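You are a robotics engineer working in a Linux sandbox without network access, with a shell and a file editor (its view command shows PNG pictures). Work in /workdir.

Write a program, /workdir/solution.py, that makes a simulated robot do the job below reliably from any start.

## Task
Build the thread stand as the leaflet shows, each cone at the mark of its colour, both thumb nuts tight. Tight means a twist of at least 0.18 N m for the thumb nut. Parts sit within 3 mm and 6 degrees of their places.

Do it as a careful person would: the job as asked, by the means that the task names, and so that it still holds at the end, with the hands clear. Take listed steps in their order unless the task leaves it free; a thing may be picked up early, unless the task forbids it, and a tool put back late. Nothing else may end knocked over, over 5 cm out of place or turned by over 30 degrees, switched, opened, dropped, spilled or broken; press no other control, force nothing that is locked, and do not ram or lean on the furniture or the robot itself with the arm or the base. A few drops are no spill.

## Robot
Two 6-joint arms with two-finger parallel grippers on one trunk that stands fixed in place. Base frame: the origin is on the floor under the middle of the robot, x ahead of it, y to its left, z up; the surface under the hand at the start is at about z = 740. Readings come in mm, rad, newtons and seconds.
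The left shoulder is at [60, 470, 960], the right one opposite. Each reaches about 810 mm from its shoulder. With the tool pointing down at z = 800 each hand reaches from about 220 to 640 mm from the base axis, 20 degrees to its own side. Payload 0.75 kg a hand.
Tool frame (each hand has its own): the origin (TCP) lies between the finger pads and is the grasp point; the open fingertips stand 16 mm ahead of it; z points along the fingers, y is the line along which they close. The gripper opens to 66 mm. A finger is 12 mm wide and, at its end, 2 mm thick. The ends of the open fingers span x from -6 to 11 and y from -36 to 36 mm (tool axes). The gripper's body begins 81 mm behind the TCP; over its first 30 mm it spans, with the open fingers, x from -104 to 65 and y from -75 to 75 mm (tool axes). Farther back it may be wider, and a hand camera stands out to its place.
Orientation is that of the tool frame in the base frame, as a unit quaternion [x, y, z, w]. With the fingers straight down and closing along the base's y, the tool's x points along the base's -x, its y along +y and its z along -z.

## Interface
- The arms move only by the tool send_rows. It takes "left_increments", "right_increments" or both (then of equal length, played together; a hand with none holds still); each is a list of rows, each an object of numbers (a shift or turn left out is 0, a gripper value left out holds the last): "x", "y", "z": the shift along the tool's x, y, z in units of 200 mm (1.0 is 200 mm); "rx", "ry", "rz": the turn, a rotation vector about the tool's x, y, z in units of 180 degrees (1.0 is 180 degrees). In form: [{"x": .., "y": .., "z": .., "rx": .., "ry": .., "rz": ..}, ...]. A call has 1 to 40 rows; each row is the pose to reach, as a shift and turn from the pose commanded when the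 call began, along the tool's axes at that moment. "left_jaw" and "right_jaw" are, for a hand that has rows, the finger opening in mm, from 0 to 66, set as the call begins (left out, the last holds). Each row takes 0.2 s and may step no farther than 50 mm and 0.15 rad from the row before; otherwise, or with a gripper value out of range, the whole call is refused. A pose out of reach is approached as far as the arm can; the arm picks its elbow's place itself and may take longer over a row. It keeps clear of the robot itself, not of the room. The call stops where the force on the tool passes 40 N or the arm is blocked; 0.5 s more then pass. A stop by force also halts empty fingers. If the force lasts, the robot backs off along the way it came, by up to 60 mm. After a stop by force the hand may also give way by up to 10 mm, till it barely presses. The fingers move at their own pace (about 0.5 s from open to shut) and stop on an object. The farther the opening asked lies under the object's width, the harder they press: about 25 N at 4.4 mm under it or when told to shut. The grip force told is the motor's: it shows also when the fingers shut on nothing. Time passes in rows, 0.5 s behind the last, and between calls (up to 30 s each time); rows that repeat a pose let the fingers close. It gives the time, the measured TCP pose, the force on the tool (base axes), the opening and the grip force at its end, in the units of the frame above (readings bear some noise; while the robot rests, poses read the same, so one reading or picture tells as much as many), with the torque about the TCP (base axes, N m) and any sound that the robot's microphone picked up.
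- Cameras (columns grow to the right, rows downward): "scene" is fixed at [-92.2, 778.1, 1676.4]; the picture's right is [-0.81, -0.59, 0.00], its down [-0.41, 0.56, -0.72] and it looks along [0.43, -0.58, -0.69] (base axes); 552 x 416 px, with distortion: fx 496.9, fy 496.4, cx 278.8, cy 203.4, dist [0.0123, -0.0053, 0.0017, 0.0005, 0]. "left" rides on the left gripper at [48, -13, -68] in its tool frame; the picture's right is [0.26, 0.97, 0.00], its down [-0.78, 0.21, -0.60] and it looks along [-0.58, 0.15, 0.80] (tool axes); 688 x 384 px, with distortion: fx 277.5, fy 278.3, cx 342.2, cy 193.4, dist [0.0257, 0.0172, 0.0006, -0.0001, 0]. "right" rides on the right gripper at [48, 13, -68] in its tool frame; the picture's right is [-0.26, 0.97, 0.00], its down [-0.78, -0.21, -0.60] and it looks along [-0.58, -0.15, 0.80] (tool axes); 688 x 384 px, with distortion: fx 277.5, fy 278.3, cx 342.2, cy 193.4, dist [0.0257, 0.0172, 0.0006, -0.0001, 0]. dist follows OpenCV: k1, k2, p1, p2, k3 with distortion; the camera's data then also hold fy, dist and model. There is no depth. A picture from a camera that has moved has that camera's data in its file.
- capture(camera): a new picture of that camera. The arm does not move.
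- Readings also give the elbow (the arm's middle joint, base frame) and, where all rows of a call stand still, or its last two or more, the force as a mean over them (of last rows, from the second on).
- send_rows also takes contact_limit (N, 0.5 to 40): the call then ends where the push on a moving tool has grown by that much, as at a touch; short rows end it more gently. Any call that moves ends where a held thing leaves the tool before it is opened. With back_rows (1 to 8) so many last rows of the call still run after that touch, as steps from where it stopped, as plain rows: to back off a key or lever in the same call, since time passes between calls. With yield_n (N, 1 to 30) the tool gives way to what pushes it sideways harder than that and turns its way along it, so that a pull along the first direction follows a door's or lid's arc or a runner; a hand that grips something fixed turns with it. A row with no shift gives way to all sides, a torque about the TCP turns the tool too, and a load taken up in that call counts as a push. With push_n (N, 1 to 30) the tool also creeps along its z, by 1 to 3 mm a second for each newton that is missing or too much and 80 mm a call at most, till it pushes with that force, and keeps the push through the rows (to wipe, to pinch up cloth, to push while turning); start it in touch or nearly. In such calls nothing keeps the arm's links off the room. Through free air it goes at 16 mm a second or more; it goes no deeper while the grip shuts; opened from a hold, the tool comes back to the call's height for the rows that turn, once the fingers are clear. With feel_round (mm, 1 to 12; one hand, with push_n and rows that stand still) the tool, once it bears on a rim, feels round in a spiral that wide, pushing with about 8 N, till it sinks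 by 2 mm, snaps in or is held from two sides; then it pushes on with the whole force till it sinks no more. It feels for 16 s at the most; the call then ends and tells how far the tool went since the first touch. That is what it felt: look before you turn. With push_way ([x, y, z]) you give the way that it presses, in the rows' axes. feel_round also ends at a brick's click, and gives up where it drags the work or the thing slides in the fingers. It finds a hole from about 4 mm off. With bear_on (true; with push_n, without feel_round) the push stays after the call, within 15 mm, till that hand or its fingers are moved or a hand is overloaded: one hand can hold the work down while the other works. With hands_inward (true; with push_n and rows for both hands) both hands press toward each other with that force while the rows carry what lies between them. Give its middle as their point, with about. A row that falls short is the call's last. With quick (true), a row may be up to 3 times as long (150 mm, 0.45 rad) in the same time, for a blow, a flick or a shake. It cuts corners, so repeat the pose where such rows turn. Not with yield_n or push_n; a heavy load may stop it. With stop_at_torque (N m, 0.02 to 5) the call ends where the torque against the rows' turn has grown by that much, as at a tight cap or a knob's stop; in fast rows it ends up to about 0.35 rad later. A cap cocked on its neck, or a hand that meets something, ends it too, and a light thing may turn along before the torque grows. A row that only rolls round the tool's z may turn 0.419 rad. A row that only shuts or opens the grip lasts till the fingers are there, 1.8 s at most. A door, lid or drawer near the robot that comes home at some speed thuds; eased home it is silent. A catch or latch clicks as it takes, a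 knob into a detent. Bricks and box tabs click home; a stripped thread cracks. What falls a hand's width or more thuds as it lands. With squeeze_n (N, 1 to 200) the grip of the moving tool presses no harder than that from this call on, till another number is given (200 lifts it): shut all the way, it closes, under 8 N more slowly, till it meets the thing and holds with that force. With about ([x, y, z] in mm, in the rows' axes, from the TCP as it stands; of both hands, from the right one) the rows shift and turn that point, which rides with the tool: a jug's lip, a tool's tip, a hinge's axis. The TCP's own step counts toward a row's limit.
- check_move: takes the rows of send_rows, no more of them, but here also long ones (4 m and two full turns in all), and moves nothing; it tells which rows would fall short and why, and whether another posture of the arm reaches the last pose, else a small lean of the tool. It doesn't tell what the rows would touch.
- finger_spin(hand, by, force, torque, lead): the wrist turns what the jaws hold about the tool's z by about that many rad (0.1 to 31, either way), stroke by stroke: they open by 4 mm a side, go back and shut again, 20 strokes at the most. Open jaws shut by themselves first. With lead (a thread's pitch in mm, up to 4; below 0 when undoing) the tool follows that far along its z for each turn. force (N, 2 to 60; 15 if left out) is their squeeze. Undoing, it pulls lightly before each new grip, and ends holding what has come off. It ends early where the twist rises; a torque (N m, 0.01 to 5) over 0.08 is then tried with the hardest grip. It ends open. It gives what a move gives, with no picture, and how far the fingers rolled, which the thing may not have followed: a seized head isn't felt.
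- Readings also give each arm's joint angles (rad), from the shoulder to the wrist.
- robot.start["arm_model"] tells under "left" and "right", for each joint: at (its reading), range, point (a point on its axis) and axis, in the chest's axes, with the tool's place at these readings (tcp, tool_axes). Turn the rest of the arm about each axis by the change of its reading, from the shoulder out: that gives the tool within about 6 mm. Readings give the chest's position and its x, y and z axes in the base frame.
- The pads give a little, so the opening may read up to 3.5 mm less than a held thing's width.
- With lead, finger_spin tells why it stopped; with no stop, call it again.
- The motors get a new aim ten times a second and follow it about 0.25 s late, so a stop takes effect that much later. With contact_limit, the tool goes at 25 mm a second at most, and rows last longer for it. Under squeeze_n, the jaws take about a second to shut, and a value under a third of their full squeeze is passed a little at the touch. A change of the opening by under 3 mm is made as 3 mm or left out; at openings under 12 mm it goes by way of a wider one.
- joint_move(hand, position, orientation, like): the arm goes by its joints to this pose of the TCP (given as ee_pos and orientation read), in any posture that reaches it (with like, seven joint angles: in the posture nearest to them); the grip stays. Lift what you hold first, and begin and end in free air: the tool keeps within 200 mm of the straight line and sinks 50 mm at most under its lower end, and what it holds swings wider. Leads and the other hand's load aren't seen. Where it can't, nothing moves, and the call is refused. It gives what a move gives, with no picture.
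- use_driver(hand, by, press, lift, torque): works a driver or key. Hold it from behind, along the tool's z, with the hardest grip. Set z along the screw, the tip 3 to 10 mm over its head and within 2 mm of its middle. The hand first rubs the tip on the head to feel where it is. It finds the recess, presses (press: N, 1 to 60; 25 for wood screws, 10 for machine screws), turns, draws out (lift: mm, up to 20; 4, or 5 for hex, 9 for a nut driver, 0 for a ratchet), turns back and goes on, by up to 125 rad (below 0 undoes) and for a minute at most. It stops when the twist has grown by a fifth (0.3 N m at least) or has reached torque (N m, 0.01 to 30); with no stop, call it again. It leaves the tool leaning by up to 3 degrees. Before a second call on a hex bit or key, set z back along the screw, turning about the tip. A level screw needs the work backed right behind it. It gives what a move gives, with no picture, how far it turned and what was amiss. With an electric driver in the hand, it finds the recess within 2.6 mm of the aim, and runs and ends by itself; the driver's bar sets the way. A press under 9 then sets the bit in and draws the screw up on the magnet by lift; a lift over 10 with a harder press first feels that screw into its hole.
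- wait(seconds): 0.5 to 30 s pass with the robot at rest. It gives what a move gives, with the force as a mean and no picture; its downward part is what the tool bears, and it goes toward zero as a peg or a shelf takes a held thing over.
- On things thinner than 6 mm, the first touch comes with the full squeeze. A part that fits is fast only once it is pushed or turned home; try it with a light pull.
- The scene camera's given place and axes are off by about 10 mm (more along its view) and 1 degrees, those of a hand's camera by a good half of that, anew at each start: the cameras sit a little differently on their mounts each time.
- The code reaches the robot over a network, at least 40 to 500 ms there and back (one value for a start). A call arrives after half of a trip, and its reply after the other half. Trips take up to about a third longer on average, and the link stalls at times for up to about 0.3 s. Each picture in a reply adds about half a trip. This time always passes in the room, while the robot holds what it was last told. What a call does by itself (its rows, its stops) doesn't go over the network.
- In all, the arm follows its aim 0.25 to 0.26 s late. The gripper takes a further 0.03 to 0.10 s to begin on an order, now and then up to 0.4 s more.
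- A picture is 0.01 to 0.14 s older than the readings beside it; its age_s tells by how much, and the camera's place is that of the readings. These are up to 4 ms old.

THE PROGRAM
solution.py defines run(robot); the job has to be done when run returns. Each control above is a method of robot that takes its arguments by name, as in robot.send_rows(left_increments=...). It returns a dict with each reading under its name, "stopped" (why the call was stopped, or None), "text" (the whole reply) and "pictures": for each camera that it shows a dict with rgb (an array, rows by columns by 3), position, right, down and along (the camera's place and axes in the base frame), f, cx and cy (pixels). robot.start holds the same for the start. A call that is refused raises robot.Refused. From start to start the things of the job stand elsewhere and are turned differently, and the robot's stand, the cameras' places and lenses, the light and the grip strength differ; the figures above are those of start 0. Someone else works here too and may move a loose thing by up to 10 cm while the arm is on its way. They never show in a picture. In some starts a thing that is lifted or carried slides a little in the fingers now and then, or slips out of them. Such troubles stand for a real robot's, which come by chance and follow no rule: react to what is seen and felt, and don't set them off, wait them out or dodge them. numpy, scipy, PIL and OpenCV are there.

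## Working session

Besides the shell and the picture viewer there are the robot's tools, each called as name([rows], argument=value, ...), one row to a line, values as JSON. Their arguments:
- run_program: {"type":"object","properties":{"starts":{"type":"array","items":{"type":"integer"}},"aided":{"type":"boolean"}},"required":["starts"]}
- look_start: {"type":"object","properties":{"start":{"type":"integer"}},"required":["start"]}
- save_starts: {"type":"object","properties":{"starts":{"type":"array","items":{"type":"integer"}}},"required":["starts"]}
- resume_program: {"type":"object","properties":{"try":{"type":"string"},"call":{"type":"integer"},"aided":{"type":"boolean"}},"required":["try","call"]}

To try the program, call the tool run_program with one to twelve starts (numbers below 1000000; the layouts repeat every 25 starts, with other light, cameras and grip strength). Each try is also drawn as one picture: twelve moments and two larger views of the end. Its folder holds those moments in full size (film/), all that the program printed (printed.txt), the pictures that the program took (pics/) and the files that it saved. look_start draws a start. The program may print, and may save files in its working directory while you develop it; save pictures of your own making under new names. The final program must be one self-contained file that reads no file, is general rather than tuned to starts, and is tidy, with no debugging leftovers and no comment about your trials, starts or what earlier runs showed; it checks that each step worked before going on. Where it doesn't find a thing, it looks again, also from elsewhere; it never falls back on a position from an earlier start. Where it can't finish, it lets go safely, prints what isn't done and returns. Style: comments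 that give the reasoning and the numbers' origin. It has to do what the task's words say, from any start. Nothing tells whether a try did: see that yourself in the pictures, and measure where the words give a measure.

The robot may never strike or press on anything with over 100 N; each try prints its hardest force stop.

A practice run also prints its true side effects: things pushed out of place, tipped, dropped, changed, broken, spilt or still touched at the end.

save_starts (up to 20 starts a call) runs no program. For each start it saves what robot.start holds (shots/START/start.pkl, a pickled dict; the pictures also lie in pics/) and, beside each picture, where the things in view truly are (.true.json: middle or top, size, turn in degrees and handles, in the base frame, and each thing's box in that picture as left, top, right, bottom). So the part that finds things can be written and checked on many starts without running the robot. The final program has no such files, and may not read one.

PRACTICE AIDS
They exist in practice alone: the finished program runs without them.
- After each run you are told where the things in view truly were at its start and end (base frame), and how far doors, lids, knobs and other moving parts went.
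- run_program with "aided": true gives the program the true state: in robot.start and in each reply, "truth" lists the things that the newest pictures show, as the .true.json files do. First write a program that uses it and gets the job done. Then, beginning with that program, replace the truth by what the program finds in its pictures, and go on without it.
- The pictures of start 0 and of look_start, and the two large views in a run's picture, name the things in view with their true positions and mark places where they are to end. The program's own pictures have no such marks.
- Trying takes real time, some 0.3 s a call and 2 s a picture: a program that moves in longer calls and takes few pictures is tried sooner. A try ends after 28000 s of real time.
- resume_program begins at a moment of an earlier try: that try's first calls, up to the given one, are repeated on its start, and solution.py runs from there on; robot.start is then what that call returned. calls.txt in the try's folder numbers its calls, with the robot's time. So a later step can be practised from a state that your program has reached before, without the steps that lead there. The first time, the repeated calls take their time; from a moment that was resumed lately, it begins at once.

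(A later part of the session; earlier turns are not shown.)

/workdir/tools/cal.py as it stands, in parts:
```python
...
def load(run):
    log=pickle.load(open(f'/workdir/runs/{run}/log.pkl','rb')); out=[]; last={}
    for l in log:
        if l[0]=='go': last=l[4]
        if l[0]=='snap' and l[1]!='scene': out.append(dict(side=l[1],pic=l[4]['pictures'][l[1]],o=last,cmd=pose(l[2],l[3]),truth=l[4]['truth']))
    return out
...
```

```bash
cd /workdir && cat src/b_shapes.py src/c_vision.py
```

```text
# ----------------------------------------------------------------------------
# Shapes: the edges that a camera can find on a part, and its solid bodies.
# ----------------------------------------------------------------------------

# How a face differs from what lies across its edge, as weights on R, G, B.
# White parts beat the wood most in blue, green ones fall short of it in red.
WHITE = (0.0, 0.2, 0.8)
LIT = (0.33, 0.34, 0.33)
DARK = (-0.45, -0.4, -0.15)
GREEN = (-1.0, 0.0, 0.0)
ANY = (0.0, 0.0, 0.0)       # a change of colour, either way


class Shape:
    """Edges are kept as samples.  Each lies between a main face and a second
    one.  It is an outline where one of them is seen and a crease where both are."""

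    def __init__(self):
        self.parts = []         # sampled edges
        self.flanks = []        # cone flanks, whose outline depends on the view
        self.boxes = []         # (low corner, high corner)
        self.drums = []         # (x, y, z low, z high, r low, r high)

    def add_edge(self, points, tangent, main, second, outline, crease):
        n = len(points)
        looks = [np.full(3, np.nan) if look is None else look for look in (outline, crease)]
        self.parts.append([np.broadcast_to(np.asarray(a, float), (n, 3))
                           for a in (points, tangent, main, second, *looks)])

    def line(self, a, b, main, second, outline, crease=None, step=4.0):
        a, b = np.array(a, float), np.array(b, float)
        n = int(np.clip(round(np.linalg.norm(b - a) / step), 4, 48))
        t = np.linspace(0.5, n - 0.5, n)[:, None] / n * 0.9 + 0.05
        self.add_edge(a + t * (b - a), unit(b - a), unit(np.array(main, float)),
                      unit(np.array(second, float)), outline, crease)

    def ring(self, r, z, main, second, outline, crease=None, at=(0, 0), n=24):
        """A level circle; the faces' normals are given as (outward, upward).
        Each quarter counts as an edge of its own."""
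        for a in np.split((np.arange(n) + 0.5) * 2 * np.pi / n, 4):
            out = np.c_[np.cos(a), np.sin(a), 0 * a]
            self.add_edge(r * out + (*at, z), np.cross(UP, out), unit(main[0] * out + main[1] * UP),
                          unit(second[0] * out + second[1] * UP), outline, crease)

    def frame(self, half_x, half_y, z, up, outline, crease=None, at=(0, 0), hole=False, step=4.0):
        """The four edges of a level face that looks up (1) or down (-1), or of a hole in it."""
        corners = np.array([(1, 1), (-1, 1), (-1, -1), (1, -1), (1, 1)]) * (half_x, half_y)
        for a, b in zip(corners, corners[1:]):
            wall = unit(np.r_[a + b, 0.0]) * (-1 if hole else 1)
            self.line((*(a + at), z), (*(b + at), z), up * UP, wall, outline, crease, step)

    def uprights(self, half_x, half_y, low, high, outline, crease, at=(0, 0), step=4.0):
        for sx, sy in ((1, 1), (-1, 1), (-1, -1), (1, -1)):
            x, y = at[0] + sx * half_x, at[1] + sy * half_y
            self.line((x, y, low), (x, y, high), (sx, 0, 0), (0, sy, 0), outline, crease, step)

    def drum(self, low, high, r_low, r_high, look=None, at=(0, 0), n=6):
        self.drums.append((*at, low, high, r_low, r_high))
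        if look is not None:
            self.flanks.append((*at, low, high, r_low, r_high, look, n))

    def box(self, half_x, half_y, low, high, at=(0, 0)):
        self.boxes.append((np.array([at[0] - half_x, at[1] - half_y, low]),
                           np.array([at[0] + half_x, at[1] + half_y, high])))

    def edges(self, eye):
        """The samples as seen from eye: points, tangents, a direction into the
        face that is seen, its look (NaN if the edge is hidden) and edge numbers."""
        points, tangent, main, second, outline, crease = (np.vstack(a) for a in zip(*self.parts))
        group = np.repeat(np.arange(len(self.parts)), [len(p[0]) for p in self.parts])
        ray = unit(eye - points)
        facing = np.c_[(main * ray).sum(1), (second * ray).sum(1)]
        sees_main, sees_second = (facing > 0.02).T
        # A face seen nearly edge-on puts two edges too close together to tell apart.
        look = np.where((sees_main & sees_second)[:, None], crease, outline)
        look[~(sees_main | sees_second)] = np.nan
        own, other = (np.where(sees_main[:, None], a, b) for a, b in ((main, second), (second, main)))
        into = unit((own * other).sum(1)[:, None] * own - other)
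        found = [(points, tangent, into, look, group)]
        for x, y, low, high, r_low, r_high, look, n in self.flanks:
            slope = (r_high - r_low) / (high - low)
            cosine = (r_low + slope * (eye[2] - low)) / max(np.hypot(eye[0] - x, eye[1] - y), 1e-6)
            z = np.linspace(low, high, 2 * n + 1)[1::2, None]
            for way in (1, -1):
                a = np.arctan2(eye[1] - y, eye[0] - x) + way * np.arccos(np.clip(cosine, -1, 1))
                out = np.array([np.cos(a), np.sin(a), 0])
                found.append(((x, y, 0) + (r_low + slope * (z - low)) * out + z * UP,
                              np.tile(unit(UP + slope * out), (n, 1)), np.tile(-out, (n, 1)),
                              np.tile(look if abs(cosine) < 0.97 else (np.nan,) * 3, (n, 1)),
                              np.full(n, len(self.parts) + len(found))))
        return [np.concatenate(a) for a in zip(*found)]

    def hides(self, eye, points, margin):
        """Whether the body, grown by margin, cuts the lines from eye to points."""
        way = points - eye
        way = np.where(np.abs(way) < 1e-9, 1e-9, way)
        end = 1 - 1.5 / np.linalg.norm(way, axis=1)     # an edge does not hide itself
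        hidden = np.zeros(len(points), bool)
        for low, high in self.boxes:
            a, b = (low - margin - eye) / way, (high + margin - eye) / way
            hidden |= np.maximum(np.minimum(a, b).max(1), 0) < np.minimum(np.maximum(a, b).min(1), end)
        for x, y, low, high, r_low, r_high in self.drums:
            a, b = (low - margin - eye[2]) / way[:, 2], (high + margin - eye[2]) / way[:, 2]
            start, stop = np.maximum(np.minimum(a, b), 0), np.minimum(np.maximum(a, b), end)
            slope = (r_high - r_low) / (high - low)
            r, dr, off = r_low + margin + slope * (eye[2] - low), slope * way[:, 2], eye[:2] - (x, y)
            square = (way[:, :2] ** 2).sum(1) - dr ** 2
            linear = way[:, :2] @ off - r * dr
            nearest = np.clip(-linear / np.where(square > 1e-9, square, 1e-9), start, np.maximum(stop, start))
            inside = [square * t * t + 2 * linear * t + off @ off - r * r < 0 for t in (start, stop, nearest)]
            hidden |= (start < stop) & np.any(inside, 0)
        return hidden
# ----------------------------------------------------------------------------
# Fitting a shape's edges to one picture.
# ----------------------------------------------------------------------------

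class Samples:
    """Edge samples in a picture: pixel, unit normal into the face seen, look,
    weight, depth, and the pixel's change for a twist of the part (n x 2 x 6)."""

    def __init__(self, uv, normal, look, group, depth, motion):
        self.uv, self.normal, self.look, self.depth, self.motion = uv, normal, look, depth, motion
        self.across = np.einsum("nij,ni->nj", motion, normal)
        self.group = np.unique(group, return_inverse=True)[1]
        # Samples closer than about 2 px share their noise, and all samples of one
        # edge share its bias (blur, shadow, rounded corners: 0.25 px and 0.2 mm).
        self.count = np.bincount(self.group)[self.group]
        length = np.array([np.ptp(uv[self.group == g], axis=0).max() for g in range(self.group.max() + 1)])
        self.free = np.minimum(self.count, 1 + length[self.group] / 2)
        self.share = np.sqrt(self.free) / self.count    # an edge counts with the root of its length
        self.share[(look == 0).all(1)] *= 0.6           # an edge of either sign is met by chance more often


class View:
    """One picture with its lens."""

    def __init__(self, picture):
        self.rgb = cv2.GaussianBlur(picture["rgb"].astype(np.float32), (0, 0), 0.7)
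        self.height, self.width = self.rgb.shape[:2]
        self.focal = np.array([picture["f"], picture.get("fy", picture["f"])])
        self.centre = np.array([picture["cx"], picture["cy"]])
        self.dist = np.asarray(picture.get("dist", np.zeros(5)), float)
        self.clear = np.ones((self.height, self.width), np.uint8)   # 0 where the own fingers are
        # Contrast is judged against the picture's own brightness.
        self.gain = 170.0 / max(np.percentile(self.rgb[::4, ::4].mean(2), 85), 40.0)

    def pixels(self, points):
        """Camera-frame points to pixels, with OpenCV's distortion model."""
        xy = points[..., :2] / np.maximum(points[..., 2:], 1e-3)
        x, y = xy[..., 0], xy[..., 1]
        r = np.minimum(x * x + y * y, 4.0)
        k1, k2, p1, p2, k3 = self.dist
        radial = 1 + r * (k1 + r * (k2 + r * k3))
        return self.centre + self.focal * np.stack([x * radial + 2 * p1 * x * y + p2 * (r + 2 * x * x),
                                                    y * radial + p1 * (r + 2 * y * y) + 2 * p2 * x * y], -1)

    def shows(self, uv, border=3):
        u, v = np.round(np.clip(uv, -1, 1e4)).astype(int).T
        inside = (u >= border) & (u < self.width - border) & (v >= border) & (v < self.height - border)
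        return (inside & (self.clear[np.where(inside, v, 0), np.where(inside, u, 0)] > 0)).T

    def colours(self, uv):
        flat = np.clip(uv, -1, 1e4).reshape(-1, 2).astype(np.float32)
        rows = -(-len(flat) // 1024)                    # remap takes at most 32767 a side
        grid = np.resize(flat, (rows, 1024, 2))
        out = cv2.remap(self.rgb, grid, None, cv2.INTER_LINEAR, borderMode=cv2.BORDER_REPLICATE)
        return out.reshape(-1, 3)[:len(flat)].reshape(uv.shape[:-1] + (3,))

    def samples(self, shape, T, hidden=None):
        """The edges of a shape at pose T (camera frame) that this picture can show."""
        eye = inverse(T)[:3, 3]
        points, tangent, into, look, group = shape.edges(eye)
        seen = apply(T, points)
        keep = np.flatnonzero(~np.isnan(look[:, 0]) & (seen[:, 2] > 15) & self.shows(self.pixels(seen)))
        keep = keep[~shape.hides(eye, points[keep], -0.4)]
        if hidden is not None and len(keep):
            keep = keep[~hidden(seen[keep])]
        if len(keep) < 6:
            return None
        points, seen, uv = points[keep], seen[keep], self.pixels(seen[keep])
        shift = np.stack([self.pixels(seen + 0.01 * axis) - uv for axis in T[:3, :3].T], -1) / 0.01
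        along = unit(np.einsum("nij,nj->ni", shift, tangent[keep]))
        normal = np.c_[-along[:, 1], along[:, 0]]
        normal *= np.where(np.einsum("nij,nj,ni->n", shift, into[keep], normal) < 0, -1, 1)[:, None]
        motion = np.concatenate([shift, np.cross(points[:, None], shift)], -1)
        return Samples(uv, normal, look[keep], group[keep], seen[:, 2], motion)

    def strength(self, step, look):
        """0 to 1: how well a colour step per pixel agrees with an edge's look.
        The cameras' grain alone gives steps of up to about 1.5."""
        step = step * self.gain
        size = np.where((look == 0).all(-1), np.sqrt((step * step).mean(-1)), (step * look).sum(-1))
        return np.maximum(size - 1.5, 0) / (np.abs(size) + 5), size

    def profiles(self, s, reach, pitch):
        """Edge strength along each sample's normal, from -reach to reach pixels."""
        t = np.arange(-np.ceil(reach / pitch) - 1, np.ceil(reach / pitch) + 2) * pitch
        line = s.uv[:, None] + t[:, None] * s.normal[:, None]
        side = (s.normal[:, ::-1] * (-1, 1))[:, None]
        colour = sum(self.colours(line + k * side) for k in (-1, 0, 1)) / 3
        strength, size = self.strength((colour[:, 2:] - colour[:, :-2]) / (2 * pitch), s.look[:, None])
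        return t[1:-1], strength * self.shows(line[:, 1:-1], 1), size

    def slide(self, s, root, prior):
        """The best twist among those that mainly shift the part in the picture."""
        to_shift = s.motion.mean(0) @ root
        reach = np.minimum(3.5 * np.linalg.norm(to_shift, axis=1), 120)
        pitch = max(1.5, np.sqrt(reach.prod()) / 30)
        grid = np.stack(np.meshgrid(*(np.arange(-(r // pitch), r // pitch + 1) * pitch for r in reach)), -1)
        z = grid.reshape(-1, 2) @ np.linalg.pinv(to_shift, 1e-3).T
        z = z[(z * z).sum(1) < 3.6 ** 2]
        few = np.unique(np.linspace(0, len(s.uv) - 1, 70).astype(int))
        uv = s.uv[few] + np.einsum("nij,hj->hni", s.motion[few] @ root, z)
        width = max(1.5, pitch)
        step = (self.colours(uv + width * s.normal[few]) - self.colours(uv - width * s.normal[few])) / 4
        strength = np.where(self.shows(uv), self.strength(step, s.look[few])[0], 0.2)
        return z[np.argmax(strength @ s.share[few] * len(s.uv) / len(few) - prior * (z * z).sum(1))]

    def shake(self, s, root, start, spread, prior):
        """Cross-entropy search over all six freedoms, on ever sharper edge profiles."""
        across = s.across @ root
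        reach = np.clip(3 * np.sqrt(np.einsum("ni,ij,nj->n", across, spread, across)).max(), 4, 45)
        t, strength, _ = self.profiles(s, reach, 1.0)
        strength = strength.astype(np.float32)
        random, mean = np.random.default_rng(0), np.zeros(6)
        for _ in range(8):
            size = np.sqrt(np.einsum("ni,ij,nj->n", across, spread, across).mean())
            if size < 0.5:
                break
            wide = 2 * int(size / 3) + 1
            soft = cv2.blur(cv2.dilate(strength, np.ones((1, wide), np.uint8)), (wide, 1))
            z = mean + random.standard_normal((700, 6)) @ matrix_root(spread).T
            index = np.clip(np.round(z @ across.T - t[0]), 0, len(t) - 1).astype(int)
            score = soft[np.arange(len(across)), index] @ s.share - prior * ((start + z) ** 2).sum(1)
            best = z[np.argsort(-score)[:25]]
            mean, spread = best.mean(0), 1.3 * np.cov(best.T) + 0.03 * spread
        return start + mean

    def nearest_edges(self, s, reach):
        """For each sample the offset to the likeliest edge near it, and its strength."""
        t, strength, size = self.profiles(s, reach + 1, 0.5)
        peak = (size[:, 1:-1] >= size[:, :-2]) & (size[:, 1:-1] > size[:, 2:])
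        score = np.where(peak, strength[:, 1:-1] * np.exp(-2 * (t[1:-1] / reach) ** 2), 0)
        rows, k = np.arange(len(score)), score.argmax(1) + 1
        before, at, after = size[rows, k - 1], size[rows, k], size[rows, k + 1]
        offset = t[k] + np.clip(0.25 * (before - after) / np.minimum(before - 2 * at + after, -1e-6), -0.5, 0.5)
        return offset, strength[rows, k] * (score.max(1) > 0)

    def fit(self, shape, T, covariance, hidden=None):
        """Fits a shape that is expected at T, with this covariance of its twist."""
        root, prior = matrix_root(covariance), 0.15
        s = self.samples(shape, T, hidden)
        if s is None:
            return None
        z, spread = np.zeros(6), np.eye(6)
        to_shift = s.motion.mean(0) @ root
        rest = np.eye(6) - np.linalg.pinv(to_shift, 1e-3) @ to_shift
        wobble, unslid = (np.sqrt(((s.across @ root @ m) ** 2).sum(1).mean()) for m in (spread, rest))
        if wobble > 2 and wobble > 2.5 * unslid:
            z = self.slide(s, root, prior)
            spread = rest + (np.eye(6) - rest) * (max(1.0, unslid) / wobble) ** 2
            s = self.samples(shape, T @ twist(root @ z), hidden)
        if s is not None and wobble > 0.8:
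            z = self.shake(s, root, z, spread, prior)
        for reach in (3.0, 2.2, 2.0):
            s = self.samples(shape, T @ twist(root @ z), hidden)
            if s is None:
                return None
            offset, strength = self.nearest_edges(s, reach)
            noise = 0.2 * s.count / s.free + s.count * (0.25 ** 2 + (0.2 * self.focal[0] / s.depth) ** 2)
            across, step = s.across @ root, np.zeros(6)
            for _ in range(4):
                miss = offset - across @ step
                weight = np.minimum(2 * strength, 1) / (1 + (2.5 * miss / reach) ** 2) ** 2 / noise
                step = np.linalg.solve(across.T @ (weight[:, None] * across) + np.eye(6),
                                       across.T @ (weight * offset) - z)
            information = s.across.T @ (weight[:, None] * s.across)
            pull = information @ root @ z + s.across.T @ (weight * offset)
            z = z + step
        found = np.minimum(3 * strength, 1) * np.exp(-(miss / 1.3) ** 2)
        return Fit(T @ twist(root @ z), information, pull, found @ s.share / s.share.sum(),
                   s.share.sum(), np.linalg.norm(z), s, found)


class Fit:
    """pose: in the camera frame.  information, pull: the normal equations of the
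    twist from the expected pose.  support: the share of the edges that was found.
    amount: how much edge was in view.  surprise: the twist in standard deviations."""

    def __init__(self, T, information, pull, support, amount, surprise, samples, found):
        self.pose, self.information, self.pull = T, information, pull
        self.support, self.amount, self.surprise = support, amount, surprise
        self.samples, self.found = samples, found


def matrix_root(covariance):
    values, vectors = np.linalg.eigh(covariance)
    return vectors * np.sqrt(np.maximum(values, 1e-14))
```

```bash
cd /workdir && cat tools/dims.py tools/off.py tools/base.py tools/e3.py
```

```text
D=dict(f_top=14.,f_bot=3.,f_hx=58.,f_hy=205.,sp=112.,sp_r=4.,sp_top=115.,sp_tip=2.3,so=185.,so_h=13.,so_top=38.,so_in=8.4,so_ch=2.5,mk=20.,
 d_r=54.,d_rim=9.,d_hub=11.,d_top=21.,d_hole=4.5,d_floor=3.,d_rb=52.,
 h_r=15.,h_cyl=12.,h_rt=10.5,h_top=34.,h_hole=4.4,
 n_r=14.,n_top=19.,n_low=6.,n_col=9.,n_hole=3.,
 p_h=8.,p_sh=217.,p_top=237.,p_r=3.,
 c_r=47.,c_z0=2.,c_z1=32.,c_r1=24.,c_t=22.,c_t1=22.,c_z2=135.,c_z3=158.,c_r3=14.,c_r4=13.,c_top=168.,c_hole=10.,
 b_hx=12.,b_hy=202.,b_t=8.,b_hole=3.7,b_so=185.,b_eye=112.,b_er=2.5,
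 g_xa=10.6,g_xb=0.7,g_z=16.,g_y0=0.,g_t=1.9,g_xc=-19.9,g_yc=5.55,g_xd=16.7,g_yd=15.9)
TOP,SIDE,BOT,IN=(0,1),(1,0),(0,-1),(-1,0)
def make(kind,D,gap=66):
    class d: pass
    for k,v in D.items(): setattr(d,k,v)
    s=Shape()
    if kind=='foot':
        s.box(d.f_hx,d.f_hy,d.f_bot,d.f_top)
        s.frame(d.f_hx,d.f_hy,d.f_top,1,WHITE,WHITE,step=6)
        s.frame(d.f_hx,d.f_hy,d.f_bot,-1,WHITE,step=9)
        for y in (-d.sp,0,d.sp):
            s.drum(d.f_top,d.sp_top-2,d.sp_r,d.sp_r,ANY,(0,y),n=12)
            s.ring(d.sp_r-.8,d.sp_top-1,TOP,SIDE,WHITE,None,(0,y),n=8)
            for w in (1,-1): s.line((-d.f_hx,y+w*d.mk,d.f_bot+2),(-d.f_hx,y+w*d.mk,d.f_top-2),(-1,0,0),(0.1,-w,0),WHITE,WHITE,step=10)
        for y in (-d.so,d.so):
            s.box(d.so_h,d.so_h,d.f_top,d.so_top-d.so_ch-.5,(0,y))
            s.frame(d.so_h,d.so_h,d.so_top,1,None,LIT,(0,y))
            s.frame(d.so_in,d.so_in,d.so_top-d.so_ch,1,None,LIT,(0,y),hole=True,step=3)
    if kind=='dish':
        s.drum(0,d.d_floor,d.d_rb,d.d_rb); s.drum(d.d_floor,d.d_top,d.d_hub,d.d_hub)
        s.ring(d.d_r,d.d_rim,TOP,(1,-.3),WHITE,WHITE,n=72)
        s.ring(d.d_hub,d.d_top,TOP,SIDE,None,LIT)
        s.ring(d.d_hole,d.d_top,TOP,IN,LIT,LIT,n=16)
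    if kind=='holder':
        s.drum(0,d.h_cyl,d.h_r,d.h_r,DARK,n=3); s.drum(d.h_cyl,d.h_top,d.h_r,d.h_rt,DARK)
        s.ring(d.h_r,0,BOT,SIDE,DARK); s.ring(d.h_rt,d.h_top,TOP,(1,.2),DARK,LIT); s.ring(d.h_r,d.h_cyl,(1,.2),SIDE,DARK)
        s.ring(d.h_hole,d.h_top,TOP,IN,LIT,LIT,n=12)
    if kind=='nut':
        s.drum(0,d.n_low,d.n_col,d.n_col); s.drum(d.n_low,d.n_top,d.n_r,d.n_r,DARK,n=4)
        s.ring(d.n_r-.3,d.n_low,BOT,SIDE,DARK); s.ring(d.n_r-.3,d.n_top,TOP,SIDE,DARK,LIT); s.ring(d.n_col,0,BOT,SIDE,DARK,n=16)
        s.ring(d.n_hole,d.n_top,TOP,IN,LIT,LIT,n=12)
    if kind=='post':
        s.box(d.p_h,d.p_h,0,d.p_sh); s.drum(d.p_sh,d.p_top-1,d.p_r,d.p_r,ANY,n=5)
        s.uprights(d.p_h,d.p_h,30,d.p_sh,ANY,ANY,step=8); s.frame(d.p_h,d.p_h,d.p_sh,1,ANY,ANY,step=3)
        s.ring(d.p_r-.5,d.p_top-.5,TOP,SIDE,LIT,n=8)
    if kind=='cone':
        s.drum(d.c_z0,d.c_z1,d.c_r,d.c_r1,GREEN); s.ring(d.c_r,d.c_z0,(1,1),BOT,GREEN,n=48)
        s.drum(d.c_z1,d.c_z2,d.c_t,d.c_t1,ANY,n=14); s.drum(d.c_z2,d.c_z3,d.c_t1,d.c_r3); s.drum(d.c_z3,d.c_top,d.c_r4,d.c_r4,GREEN,n=3)
        s.ring(d.c_r4,d.c_top,TOP,SIDE,ANY); s.ring(d.c_hole,d.c_top,TOP,IN,LIT,LIT)
    if kind=='bar':
        s.box(d.b_hx,d.b_hy,0,d.b_t); s.frame(d.b_hx,d.b_hy,d.b_t,1,WHITE,WHITE,step=4); s.frame(d.b_hx,d.b_hy,0,-1,WHITE,step=8)
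        for y in (-d.b_so,d.b_so): s.ring(d.b_hole,d.b_t,TOP,IN,WHITE,WHITE,(0,y),n=12)
        for y in (-d.b_eye,0,d.b_eye): s.ring(d.b_er,d.b_t,TOP,IN,WHITE,WHITE,(0,y),n=8)
    if kind=='fingers':
        for w in (1,-1):
            g=gap/2
            A=(d.g_xa,w*(g+d.g_y0),d.g_z);B=(d.g_xb,w*(g+d.g_y0),d.g_z)
            s.line(A,B,(0,-w,0),(0,0,1),DARK,step=1.5)
            s.line(B,(d.g_xc,w*(g+d.g_yc),-40),(0,-w,0),(-1,0,0.25),DARK,step=2.5)
            s.line((d.g_xa,w*(g+d.g_y0+d.g_t),d.g_z),(d.g_xd,w*(g+d.g_yd),-16),(1,0,.25),(0,w,0.4),DARK,step=1.5)
    return s
import sys,pickle,json,time
sys.path.insert(0,'/workdir/tools')
from mont import mont
exec(open('/workdir/src/a_geometry.py').read()); exec(open('/workdir/src/b_shapes.py').read()); exec(open('/workdir/tools/dims.py').read())
np.set_printoptions(precision=2, suppress=True, linewidth=170)
def campose(pic):
    u,_,v=np.linalg.svd(np.array([pic['right'],pic['down'],pic['along']]).T); return pose(pic['position'],u@v)
def project(pic,P):
    z=np.maximum(P[:,2],1e-3); x,y=P[:,0]/z,P[:,1]/z; r=np.minimum(x*x+y*y,4); k1,k2,p1,p2,_=pic['dist']; f=1+k1*r+k2*r*r
    return np.c_[(x*f+2*p1*x*y+p2*(r+2*x*x))*pic['f']+pic['cx'],(y*f+p1*(r+2*y*y)+2*p2*x*y)*pic['fy']+pic['cy']]
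def mount(side):
    s=1 if side=='right' else -1
    al=unit(np.array([-48,-13*s,68.])); ri=unit(np.array([-13*s,48,0.])); return pose((48,13*s,-68),np.array([ri,np.cross(al,ri),al]).T)
def profile(img,uv,n,look,W):
    t=np.arange(-W-1,W+1.1,0.5); tg=np.c_[-n[:,1],n[:,0]]; v=0
    for k in (-1,0,1):
        p=(uv[:,None]+t[None,:,None]*n[:,None]+k*tg[:,None]).astype(np.float32)
        v=v+cv2.remap(img,p[...,0],p[...,1],cv2.INTER_LINEAR,borderMode=cv2.BORDER_REPLICATE)/3
    g=(v[:,3:-1]-v[:,1:-3])
    r=np.where((look==0).all(1)[:,None],np.sqrt((g*g).mean(2)),(g*look[:,None]).sum(2))
    return t[2:-2],r
def peaks(t,r,sig):
    pk=np.zeros_like(r,bool); pk[:,1:-1]=(r[:,1:-1]>=r[:,:-2])&(r[:,1:-1]>r[:,2:])&(r[:,1:-1]>2)
    sc=np.where(pk,r/(np.abs(r)+8)*np.exp(-t**2/2/sig**2),0); k=np.clip(sc.argmax(1),1,len(t)-2); i=np.arange(len(r))
    a,b,c=r[i,k-1],r[i,k],r[i,k+1]
    return t[k]+0.25*(a-c)/np.minimum(a-2*b+c,-1e-6),np.where(sc.max(1)>0,b/(np.abs(b)+8),0)
def seen(pic,shape,T):
    """T thing in camera"""
    eye=inverse(T)[:3,3]; P,tg,into,look,grp=shape.edges(eye)
    Pc=apply(T,P); uv=project(pic,Pc); d=unit(project(pic,apply(T,P+0.1*tg))-uv); n=np.c_[-d[:,1],d[:,0]]
    n*=np.sign(((project(pic,apply(T,P+0.1*into))-uv)*n).sum(1)+1e-12)[:,None]
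    h,w=pic['rgb'].shape[:2]
    ok=~np.isnan(look[:,0])&(Pc[:,2]>15)&(uv[:,0]>3)&(uv[:,0]<w-4)&(uv[:,1]>3)&(uv[:,1]<h-4)&~shape.hides(eye,P,-0.4)
    return Pc,uv,n,look,grp,ok
import numpy as np, cv2, json, pickle, time
from scipy.spatial.transform import Rotation as Rot
np.set_printoptions(precision=2, suppress=True, linewidth=160)
def Rz(a): c,s=np.cos(a),np.sin(a); return np.array([[c,-s,0],[s,c,0],[0,0,1.]])
def Ry(a): c,s=np.cos(a),np.sin(a); return np.array([[c,0,s],[0,1,0],[-s,0,c]])
def tool_R(azim, lean, roll=0.0):
    return Rz(np.radians(azim))@Ry(np.pi-np.radians(lean))@Rz(np.radians(roll))
SH={'left':np.array([60,470,960.]),'right':np.array([60,-470,960.])}
LO=np.array([-3.054,-1.815,0.2,-3.054,-1.83,-3.054]); HI=np.array([3.054,1.2217,3.106,3.054,2.199,3.054])
LT=199.8
def canon(side,q7):
    s=-1 if side=='left' else 1
    return np.array([s*q7[0],q7[1],q7[3],s*q7[4],q7[5],s*q7[6]])
def fk(side,q):
    A=Rz(q[0])@Ry(q[1]); B=A@Ry(q[2]); R=B@Rz(q[3])@Ry(q[4])@Rz(q[5])
    return SH[side]+A@[59.55,0,300]+B@[0,0,300]+R[:,2]*LT,R
def ik(side,p,R):
    w=np.array(p,float)-R[:,2]*LT-SH[side]; a=np.arctan2(w[1],w[0]); r=np.hypot(w[0],w[1]); d=np.linalg.norm(w)
    L1=np.hypot(59.55,300); off=np.arctan2(59.55,300)
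    c=(d*d-L1*L1-9e4)/(2*L1*300)
    if abs(c)>1: return None
    e=np.arccos(c); q1=np.arctan2(r,w[2])-np.arctan2(300*np.sin(e),L1+300*np.cos(e))-off; q2=e+off
    M=(Rz(a)@Ry(q1+q2)).T@R
    q=np.array([a,q1,q2,np.arctan2(M[1,2],M[0,2]),np.arccos(np.clip(M[2,2],-1,1)),np.arctan2(M[2,1],-M[2,0])])
    return q if np.all(q>LO) and np.all(q<HI) else None
def az(side,p): return np.degrees(np.arctan2(p[1]-SH[side][1],p[0]-60))
class Hand:
    def __init__(s,robot,side,log):
        s.r=robot; s.side=side; s.log=log; s.take(robot.start); s.cp=s.p.copy(); s.cR=s.R.copy()
    def take(s,o):
        s.o=o; s.p=np.array(o[s.side+'_ee_pos']); s.R=Rot.from_quat(o[s.side+'_orientation']).as_matrix(); s.q=canon(s.side,o[s.side+'_joint angles'])
    def row(s,p,R):
        d=s.cR.T@(np.array(p,float)-s.cp); w=Rot.from_matrix(s.cR.T@R).as_rotvec()
        return dict(zip(('x','y','z','rx','ry','rz'),map(float,np.r_[d/200,w/np.pi])))
    def line(s,p,R,step=30,ang=0.12,hold=0):
        d=np.array(p,float)-s.cp; w=Rot.from_matrix(s.cR.T@R).as_rotvec()
        n=int(max(1,np.ceil(np.linalg.norm(d)/step),np.ceil(np.linalg.norm(w)/ang)))
        return [(s.cp+d*k/n,s.cR@Rot.from_rotvec(w*k/n).as_matrix()) for k in list(range(1,n+1))+[n]*hold]
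    def play(s,poses,jaw=None,**kw):
        for p,R in poses:
            if ik(s.side,p,R) is None: print('UNREACHABLE',p); return None
        a={s.side+'_increments':[s.row(p,R) for p,R in poses]}
        if jaw is not None: a[s.side+'_jaw']=jaw
        t=time.time()
        o=s.r.send_rows(**a,**kw); s.take(o); s.cp,s.cR=poses[-1]
        print(s.side,'go',s.cp,'err',s.p-s.cp,'dq',(s.q-ik(s.side,s.cp,s.cR))*1000,'F',o[s.side+'_wrist_force'],'gap',o[s.side+'_finger_gap'],o['stopped'],'t',o['time_s'],'real %.1f'%(time.time()-t))
        s.log.append(('go',s.side,s.cp,s.cR,o))
        return o
    def go(s,p,R=None,jaw=None,step=30,ang=0.12,hold=0,**kw):
        return s.play(s.line(p,s.cR if R is None else R,step,ang,hold),jaw,**kw)
    def snap(s,cam=None):
        o=s.r.capture(camera=cam or s.side); s.log.append(('snap',cam or s.side,s.cp,s.cR,o)); print('snap',len([l for l in s.log if l[0]=='snap'])-1); return o
def run(robot):
    log=[]
    L=Hand(robot,'left',log); R=Hand(robot,'right',log)
    rng=np.random.default_rng(int(L.p[0]*10))
    foot=[t for t in robot.start['truth'] if t['name']=='thread stand foot'][0]['centre']
    def v(H,p,lean,a,snap=True):
        if H.go(p,tool_R(a,lean),hold=1,step=45,ang=.14):
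            if snap: H.snap()
            return True
    L.snap('scene')
    for H,O,s in ((L,R,1),(R,L,-1)):
        if s==1: v(O,[300,-330,1080],0,30,False)
        else: v(O,[300,350,1100],0,-20,False)
        v(H,[330,foot[1]+s*120,1050],0,0)
        n=0
        while n<13:
            tgt=np.array([foot[0],foot[1]+(rng.uniform(-100,160) if s==1 else rng.uniform(-230,-60)),760])
            lean=rng.uniform(0,35); a=az(H.side,tgt)+rng.uniform(-60,60)
            z=rng.uniform(905,1040); Rt=tool_R(a,lean); d=Rt@np.array([-np.sin(.3),0,np.cos(.3)]); p=tgt-d*(z-760)/-d[2]
            if p[1]>foot[1]+110 and z<1000 or p[0]>450 or p[0]<230: continue
            qs=[ik(H.side,*x) for x in H.line(p,Rt)]
            if any(q is None or q[4]<.35 or q[1]>1.1 for q in qs): continue
            v(H,p,lean,a); n+=1
            if n%4==0 and z>960:
                v(H,p+[0,0,-25],lean,a); v(H,p,lean,a)
    L.snap('scene')
    pickle.dump([('start',robot.start)]+log,open('log.pkl','wb'))
```

```bash
cd /workdir && cat tools/cal.py tools/batch.py tools/snaps.py tools/mont.py
```

```text
exec(open('/workdir/tools/off.py').read()); exec(open('/workdir/src/c_vision.py').read())
from scipy.optimize import least_squares
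KIND={'thread stand foot':'foot','square post':'post','cone dish':'dish','cone holder':'holder','thumb nut':'nut','binding thread cone':'cone','thread guide bar':'bar'}
def truth_things(tr):
    out=[]
    for t in tr:
        if t['name'] in KIND:
            k=KIND[t['name']]; out.append((k,pose((*t['centre'][:2],t['foot_top_z'][0]),turn(2,(t['yaw']+90)*DEG if k in('foot','bar','post') else 0.))))
    return out
class Group:
    def __init__(s,items): s.items=items
    def edges(s,eye):
        out=[]
        for i,(sh,T) in enumerate(s.items):
            P,tg,into,look,g=sh.edges(apply(inverse(T),eye)); out.append((apply(T,P),tg@T[:3,:3].T,into@T[:3,:3].T,look,g+1000*i))
        return [np.concatenate(a) for a in zip(*out)]
    def hides(s,eye,P,m):
        h=np.zeros(len(P),bool)
        for sh,T in s.items: I=inverse(T); h|=sh.hides(apply(I,eye),apply(I,P),m)
        return h
def mask_fingers(view,M,gap):
    I=inverse(M); m=np.ones_like(view.clear)
    for w in(1,-1):
        g=gap/2
        pts=np.array([(0.7,g,16),(10.6,g,16),(10.6,g+1.9,16),(18,g+19,-23),(19,g+60,-24),(-30,g+90,-60),(-30,g+8,-66)])*(1,w,1)
        P=np.vstack([np.linspace(a,b,12) for a,b in zip(pts,np.roll(pts,-1,0))])
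        cv2.fillPoly(m,[np.clip(view.pixels(apply(I,P)),-3000,3000).round().astype(np.int32)],0)
    view.clear=cv2.erode(m,np.ones((9,9),np.uint8))
def draw(pic,fits):
    im=pic['rgb'][:,:,::-1].copy()
    for f in fits:
        if f is None: continue
        for p,w in zip(f.samples.uv,f.found): cv2.circle(im,tuple((p*16).astype(int)),12,(255,0,0) if w>.4 else (0,0,255),-1,cv2.LINE_AA,4)
    return im
MC=np.diag([3.5,3.5,6.5,.011,.011,.015])**2
def load(run):
    log=pickle.load(open(f'/workdir/runs/{run}/log.pkl','rb')); out=[]; last={}
    for l in log:
        if l[0]=='go': last=l[4]
        if l[0]=='snap' and l[1]!='scene': out.append(dict(side=l[1],pic=l[4]['pictures'][l[1]],o=last,cmd=pose(l[2],l[3]),truth=l[4]['truth']))
    return out
if __name__=='__main__':
  for run in sys.argv[1:]:
    shots=load(run); st=int(run.split('start')[1]); s0=pickle.load(open(f'/workdir/shots/{st}/start.pkl','rb'))
    tr={}
    for c in ['scene','left','right']:
        for x in json.load(open(f'/workdir/shots/{st}/pics/000_{c}.true.json'))['things']: tr[tuple(x['centre'])]=x
    things=truth_things(tr.values()); G=Group([(make(k,D),T) for k,T in things]); Ms={}
    for side in('left','right'):
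        fs=[]
        for sh in [s for s in shots if s['side']==side][:5]:
            M=mount(side); A=adjoint(M); f=View(sh['pic']).fit(make('fingers',D,66),inverse(M),A@MC@A.T); fs.append((f.support,untwist(inverse(M)@inverse(f.pose))))
        print(side,[round(f[0],2) for f in fs]); v=np.array([f[1] for f in fs]); print(np.median(v,0)*[1,1,1,57,57,57],v.std(0)*[1,1,1,57,57,57]); Ms[side]=M@twist(np.median(v,0))
    ims=[];prev={'left':np.eye(4),'right':np.eye(4)}
    for sh in shots:
        side=sh['side']; v=View(sh['pic']); mask_fingers(v,Ms[side],sh['o'][side+'_finger_gap']); read=campose(sh['pic'])@inverse(mount(side)); best=None; t=time.time()
        for E,sg in((prev[side],(3,.02)),(np.eye(4),(4,.06))):
            A=adjoint(read@E); f=v.fit(G,inverse(read@E@Ms[side]),A@np.diag([sg[0]]*3+[sg[1]]*3)**2@A.T)
            if f and(best is None or f.support>best.support): best=f
        f=best; true=inverse(f.pose)@inverse(Ms[side]); sh.update(read=read,true=true,M=Ms[side],support=f.support)
        if f.support>.45: prev[side]=inverse(read)@true
        print(side,'%.2f %.0f'%(f.support,f.amount),untwist(inverse(read)@true)*[1,1,1,57.3,57.3,57.3],'%.2fs'%(time.time()-t)); ims.append(draw(sh['pic'],[f]))
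    pickle.dump((shots,things),open(f'/workdir/v/{run}.pkl','wb'))
    cv2.imwrite('/workdir/v/a.png',mont([ims[i] for i in (0,3,6,9,19,22,25,28)],2,1.2))
exec(open('/workdir/tools/cal.py').read().split("if __name__")[0])
import os
runs=['005_start0','005_start2','005_start5','005_start8','004_start0']
data=[pickle.load(open(f'/workdir/v/{r}.pkl','rb')) for r in runs]
PFX={'foot':('f_','sp','so','mk'),'dish':('d_',),'holder':('h_',),'nut':('n_',),'post':('p_',),'cone':('c_',),'bar':('b_',)}
fixed={'sp_tip','d_floor','d_rb','c_z2','c_z3','c_r3','c_z1','sp_top','p_top','h_cyl','so_ch'}
keys=[k for k in D if k[:2]!='g_' and k not in fixed]; D0=dict(D)
D.update(sp=114,so=186)
if os.path.exists('/workdir/v/D.pkl'): D.update({k:v for k,v in pickle.load(open('/workdir/v/D.pkl','rb')).items() if k in keys})
shots=[]
for ri,(ss,things) in enumerate(data):
    for k,s in enumerate(ss):
        if s['support']>.45:
            s['view']=View(s['pic']); mask_fingers(s['view'],s['M'],s['o'][s['side']+'_finger_gap']); s['ri']=ri; s['cam']=s['true']@s['M']; s['k']=k
            s['view'].rgb=s['view'].rgb.astype(np.float16); shots.append(s)
TH=[[[k,T.copy(),np.zeros(6)] for k,T in d[1]] for d in data]
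tidx={};n=len(keys)
for ri,t in enumerate(TH):
    for j in range(len(t)): tidx[ri,j]=n; n+=6
for it in range(int(sys.argv[1])):
    reach=max(2,5-it)
    shp={k:make(k,D) for k in PFX}; dsh={k:{kk:make(k,{**D,kk:D[kk]+1e-3}) for kk in keys if kk.startswith(PFX[k])} for k in PFX}
    H=np.zeros((n,n)); b=np.zeros(n); back=[]; stats={}
    for s in shots:
        v=s['view']; v.rgb=v.rgb.astype(np.float32); I=inverse(s['cam']); G=Group([(shp[k],I@T) for k,T,_ in TH[s['ri']]])
        Hc=np.eye(6)*1e-4; bc=np.zeros(6); Hx=np.zeros((6,n))
        for j,(k,T,_) in enumerate(TH[s['ri']]):
            if s['ri']==4 and k=='foot' and s['k']>10: continue
            Tc=I@T; others=Group([x for i,x in enumerate(G.items) if i!=j])
            S=v.samples(shp[k],Tc,lambda P:others.hides(np.zeros(3),P,2))
            if S is None: continue
            o,w=v.nearest_edges(S,reach); noise=0.2*S.count/S.free+S.count*(.25**2+(.1*277/S.depth)**2)
            w=np.minimum(2*w,1)/(1+(2.5*o/reach)**2)**2/noise
            eye=inverse(Tc)[:3,3]; P0=shp[k].edges(eye)[0]; uv0=v.pixels(apply(Tc,P0)); ii=np.array([np.argmin(np.abs(uv0-u).sum(1)) for u in S.uv])
            J=np.zeros((len(o),n)); J[:,tidx[s['ri'],j]:tidx[s['ri'],j]+6]=S.across
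            for kk,sh in dsh[k].items():
                P1=sh.edges(eye)[0]
                if len(P1)==len(P0): J[:,keys.index(kk)]=((v.pixels(apply(Tc,P1[ii]))-S.uv)*S.normal).sum(1)*1e3*(1 if s['side']=='right' else 1)
            Jc=-S.across@adjoint(inverse(Tc)); nz=np.flatnonzero(np.abs(J).sum(0)); Jn=J[:,nz]
            H[np.ix_(nz,nz)]+=Jn.T@(w[:,None]*Jn); b[nz]+=Jn.T@(w*o); Hc+=Jc.T@(w[:,None]*Jc); bc+=Jc.T@(w*o); Hx[:,nz]+=Jc.T@(w[:,None]*Jn)
            stats.setdefault(k,[]).append(np.abs(o[w>0]))
        Hi=np.linalg.inv(Hc); H-=Hx.T@Hi@Hx; b-=Hx.T@Hi@bc; back.append((Hi,Hx,bc)); s['cov']=Hi; v.rgb=v.rgb.astype(np.float16)
    for i,k in enumerate(keys): H[i,i]+=1/9; b[i]+=(D0[k]-D[k])/9
    for (ri,j),i in tidx.items():
        k,T,acc=TH[ri][j]; sg=np.array([.3,.3,.01,1e-4,1e-4,.005]) if k!='post' else np.array([.5,.5,.1,.01,.01,.01])
        H[range(i,i+6),range(i,i+6)]+=1/sg**2; b[i:i+6]-=acc/sg**2
    x=np.linalg.solve(H,b); sd=np.sqrt(np.diag(np.linalg.inv(H)))
    for i,k in enumerate(keys): D[k]+=x[i]
    for (ri,j),i in tidx.items(): TH[ri][j][1]=TH[ri][j][1]@twist(x[i:i+6]); TH[ri][j][2]+=x[i:i+6]
    for s,(Hi,Hx,bc) in zip(shots,back): s['cam']=s['cam']@twist(Hi@(bc-Hx@x)); s['true']=s['cam']@inverse(s['M'])
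    print(it,{k:round(float(np.median(np.concatenate(v))),2) for k,v in stats.items()},flush=True)
print(' '.join('%s=%.2f(%.2f)'%(k,D[k],sd[i]) for i,k in enumerate(keys)))
for t in TH: print([t_[2]*[1,1,1,57,57,57] for t_ in t if t_[0]=='post'])
pickle.dump(D,open('/workdir/v/D.pkl','wb'))
for s in shots: del s['view']
for r,d,t in zip(runs,data,TH): pickle.dump((d[0],[(k,T) for k,T,_ in t]),open(f'/workdir/v/{r}b.pkl','wb'))
import sys,pickle,cv2
sys.path.insert(0,'/workdir/tools')
from mont import mont
def snaps(run):
    log=pickle.load(open(f'/workdir/runs/{run}/log.pkl','rb'))
    return [l for l in log if l[0]=='snap']
if __name__=='__main__':
    S=snaps(sys.argv[1]); ids=eval('list('+sys.argv[2]+')'); cols=int(sys.argv[3]); sc=float(sys.argv[4])
    ims=[]
    for i in ids:
        l=S[i]; im=l[4]['pictures'][l[1]]['rgb'][:,:,::-1]
        ims.append(im if l[1]=='scene' else im[::-1,::-1])
    cv2.imwrite('/workdir/v/a.png',mont(ims,cols,sc,ids))
import sys, cv2, numpy as np
def mont(imgs, cols, scale=1.0, labels=None):
    h=max(i.shape[0] for i in imgs); w=max(i.shape[1] for i in imgs)
    rows=(len(imgs)+cols-1)//cols
    out=np.zeros((rows*h,cols*w,3),np.uint8)
    for k,i in enumerate(imgs):
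        r,c=divmod(k,cols); out[r*h:r*h+i.shape[0],c*w:c*w+i.shape[1]]=i
    if scale!=1: out=cv2.resize(out,None,fx=scale,fy=scale,interpolation=cv2.INTER_CUBIC if scale>1 else cv2.INTER_AREA)
    if labels:
        for k,l in enumerate(labels):
            r,c=divmod(k,cols); cv2.putText(out,str(l),(int(c*w*scale)+4,int(r*h*scale)+16),0,0.5,(0,0,0),3);cv2.putText(out,str(l),(int(c*w*scale)+4,int(r*h*scale)+16),0,0.5,(0,255,255),1)
    return out
if __name__=='__main__':
    out=sys.argv[1]; cols=int(sys.argv[2]); sc=float(sys.argv[3])
    fs=sys.argv[4:]
    cv2.imwrite(out,mont([cv2.imread(f) for f in fs],cols,sc,[f.split('/')[-1][:-4] for f in fs]))
```

View /workdir/start0/pics/000_scene.png

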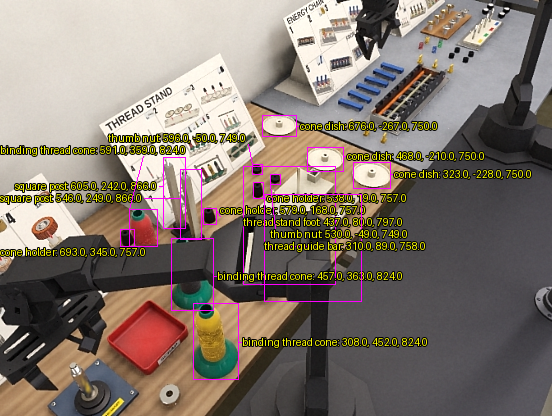

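```bash
cd /workdir && ls runs/005_start0 runs/005_start0/film start0 start0/pics; cat runs/005_start0/printed.txt | tail -5; python3 -c "
import pickle
s=pickle.load(open('shots/0/start.pkl','rb'))
print(s.keys()); print(s['text'][:3000])
import json
for t in json.load(open('shots/0/pics/000_scene.true.json'))['things']: print(t)
"
```

```text
runs/005_start0:
calls.txt
film
film.png
log.pkl
pics
printed.txt
solution.py

runs/005_start0/film:
00_0s.png
01_0s.png
02_13s.png
03_18s.png
04_23s.png
05_29s.png
06_40s.png
07_46s.png
08_51s.png
09_56s.png
10_69s.png
11_69s.png

start0:
pics

start0/pics:
000_left.json
000_left.png
000_right.json
000_right.png
000_scene.json
000_scene.png
right go [ 425.24 -260.86 1020.34] err [ -0.64   1.06 -10.24] dq [ 2.74 18.01  8.55  1.71 -4.13 -2.15] F [-0.3, 0.3, -2.4] gap 66.0 None t 66.0 real 1.1
snap 33
right go [339.42 -60.13 905.44] err [ 0.48 -2.17  1.46] dq [  1.11  -6.61   6.06 -10.06   2.09   3.13] F [-1.8, -4.3, -0.3] gap 66.0 None t 68.6 real 3.1
snap 34
snap 35
dict_keys(['stopped', 'text', 'time_s', 'left_ee_pos', 'left_orientation', 'left_wrist_force', 'left_wrist_torque', 'left_finger_gap', 'left_gripper_force', 'left_joint angles', 'left_elbow', 'right_ee_pos', 'right_orientation', 'right_wrist_force', 'right_wrist_torque', 'right_finger_gap', 'right_gripper_force', 'right_joint angles', 'right_elbow', 'chest position', 'chest axes', 'pictures', 'arm_model'])
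time_s: 0.0
left_ee_pos: [363.6, 668.1, 995.2]
left_orientation: [0.0, 1.0, -0.01, -0.016]
left_wrist_force: [0.6, 0.0, 0.4]
left_wrist_torque: [-0.03, -0.03, -0.01]
left_finger_gap: 66.0
left_gripper_force: 0.0
left_joint angles: [-0.578, 0.056, 0.0, 1.721, -0.002, 1.403, -0.578]
left_elbow: [124.2, 512.1, 1256.1]
right_ee_pos: [396.8, -291.4, 1083.0]
right_orientation: [-0.002, 1.0, -0.003, -0.004]
right_wrist_force: [0.5, -0.5, 0.0]
right_wrist_torque: [-0.03, -0.01, -0.01]
right_finger_gap: 66.0
right_gripper_force: 0.1
right_joint angles: [0.487, 0.086, 0.0, 1.389, 0.0, 1.679, 0.483]
right_elbow: [135.1, -430.0, 1254.0]
chest position: [-0.1, 0.0, 960.0]
chest axes: [[1.0, 0.0, 0.0], [0.0, 1.0, 0.0], [0.0, 0.0, 1.0]]
{'name': 'thread stand foot', 'centre': [437.0, 80.0, 797.0], 'size': [410.0, 116.0, 115.0], 'yaw': -89.0, 'tilt': 0, 'foot_top_z': [740.0, 855.0], 'box': [243, 166, 335, 284]}
{'name': 'square post', 'centre': [546.0, 249.0, 866.0], 'size': [16.0, 16.0, 237.0], 'yaw': -96.0, 'tilt': 0, 'foot_top_z': [748.0, 985.0], 'box': [180, 169, 201, 239]}
{'name': 'square post', 'centre': [605.0, 242.0, 866.0], 'size': [16.0, 16.0, 237.0], 'yaw': -96.0, 'tilt': 0, 'foot_top_z': [748.0, 985.0], 'box': [163, 157, 185, 228]}
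{'name': 'cone dish', 'centre': [323.0, -228.0, 750.0], 'size': [108.0, 108.0, 21.0], 'yaw': -86.0, 'tilt': 0, 'foot_top_z': [740.0, 761.0], 'box': [353, 162, 390, 188]}
{'name': 'cone holder', 'centre': [693.0, 345.0, 757.0], 'size': [30.0, 30.0, 34.0], 'yaw': -140.0, 'tilt': 0, 'foot_top_z': [740.0, 774.0], 'box': [120, 229, 134, 246]}
{'name': 'binding thread cone', 'centre': [591.0, 359.0, 824.0], 'size': [94.0, 94.0, 168.0], 'yaw': -97.0, 'tilt': 0, 'foot_top_z': [740.0, 908.0], 'box': [129, 209, 157, 246]}
{'name': 'cone dish', 'centre': [468.0, -210.0, 750.0], 'size': [108.0, 108.0, 21.0], 'yaw': -80.0, 'tilt': 0, 'foot_top_z': [740.0, 761.0], 'box': [307, 147, 343, 171]}
{'name': 'cone holder', 'centre': [538.0, 19.0, 757.0], 'size': [30.0, 30.0, 34.0], 'yaw': 100.0, 'tilt': 0, 'foot_top_z': [740.0, 774.0], 'box': [253, 182, 263, 198]}
{'name': 'binding thread cone', 'centre': [308.0, 452.0, 824.0], 'size': [94.0, 94.0, 168.0], 'yaw': 95.0, 'tilt': 0, 'foot_top_z': [740.0, 908.0], 'box': [193, 303, 238, 379]}
{'name': 'cone dish', 'centre': [676.0, -267.0, 750.0], 'size': [108.0, 108.0, 21.0], 'yaw': 31.0, 'tilt': 0, 'foot_top_z': [740.0, 761.0], 'box': [262, 115, 296, 136]}
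{'name': 'cone holder', 'centre': [579.0, 168.0, 757.0], 'size': [30.0, 30.0, 34.0], 'yaw': 109.0, 'tilt': 0, 'foot_top_z': [740.0, 774.0], 'box': [203, 208, 216, 224]}
{'name': 'binding thread cone', 'centre': [457.0, 363.0, 824.0], 'size': [94.0, 94.0, 168.0], 'yaw': 6.0, 'tilt': 0, 'foot_top_z': [740.0, 908.0], 'box': [171, 238, 213, 310]}
{'name': 'thread guide bar', 'centre': [310.0, 89.0, 758.0], 'size': [404.0, 24.0, 8.0], 'yaw': -91.0, 'tilt': 0, 'foot_top_z': [754.0, 762.0], 'box': [264, 194, 361, 301]}
{'name': 'thumb nut', 'centre': [596.0, -50.0, 749.0], 'size': [28.0, 28.0, 19.0], 'yaw': -114.0, 'tilt': 0, 'foot_top_z': [740.0, 759.0], 'box': [252, 164, 262, 174]}
{'name': 'thumb nut', 'centre': [530.0, -49.0, 749.0], 'size': [28.0, 28.0, 19.0], 'yaw': 83.0, 'tilt': 0, 'foot_top_z': [740.0, 759.0], 'box': [270, 174, 280, 184]}
{'name': 'toothed pulley', 'centre': [320.0, 645.0, 750.0], 'size': [45.0, 45.0, 21.0], 'yaw': -90.0, 'tilt': 0, 'foot_top_z': [740.0, 761.0]}
```

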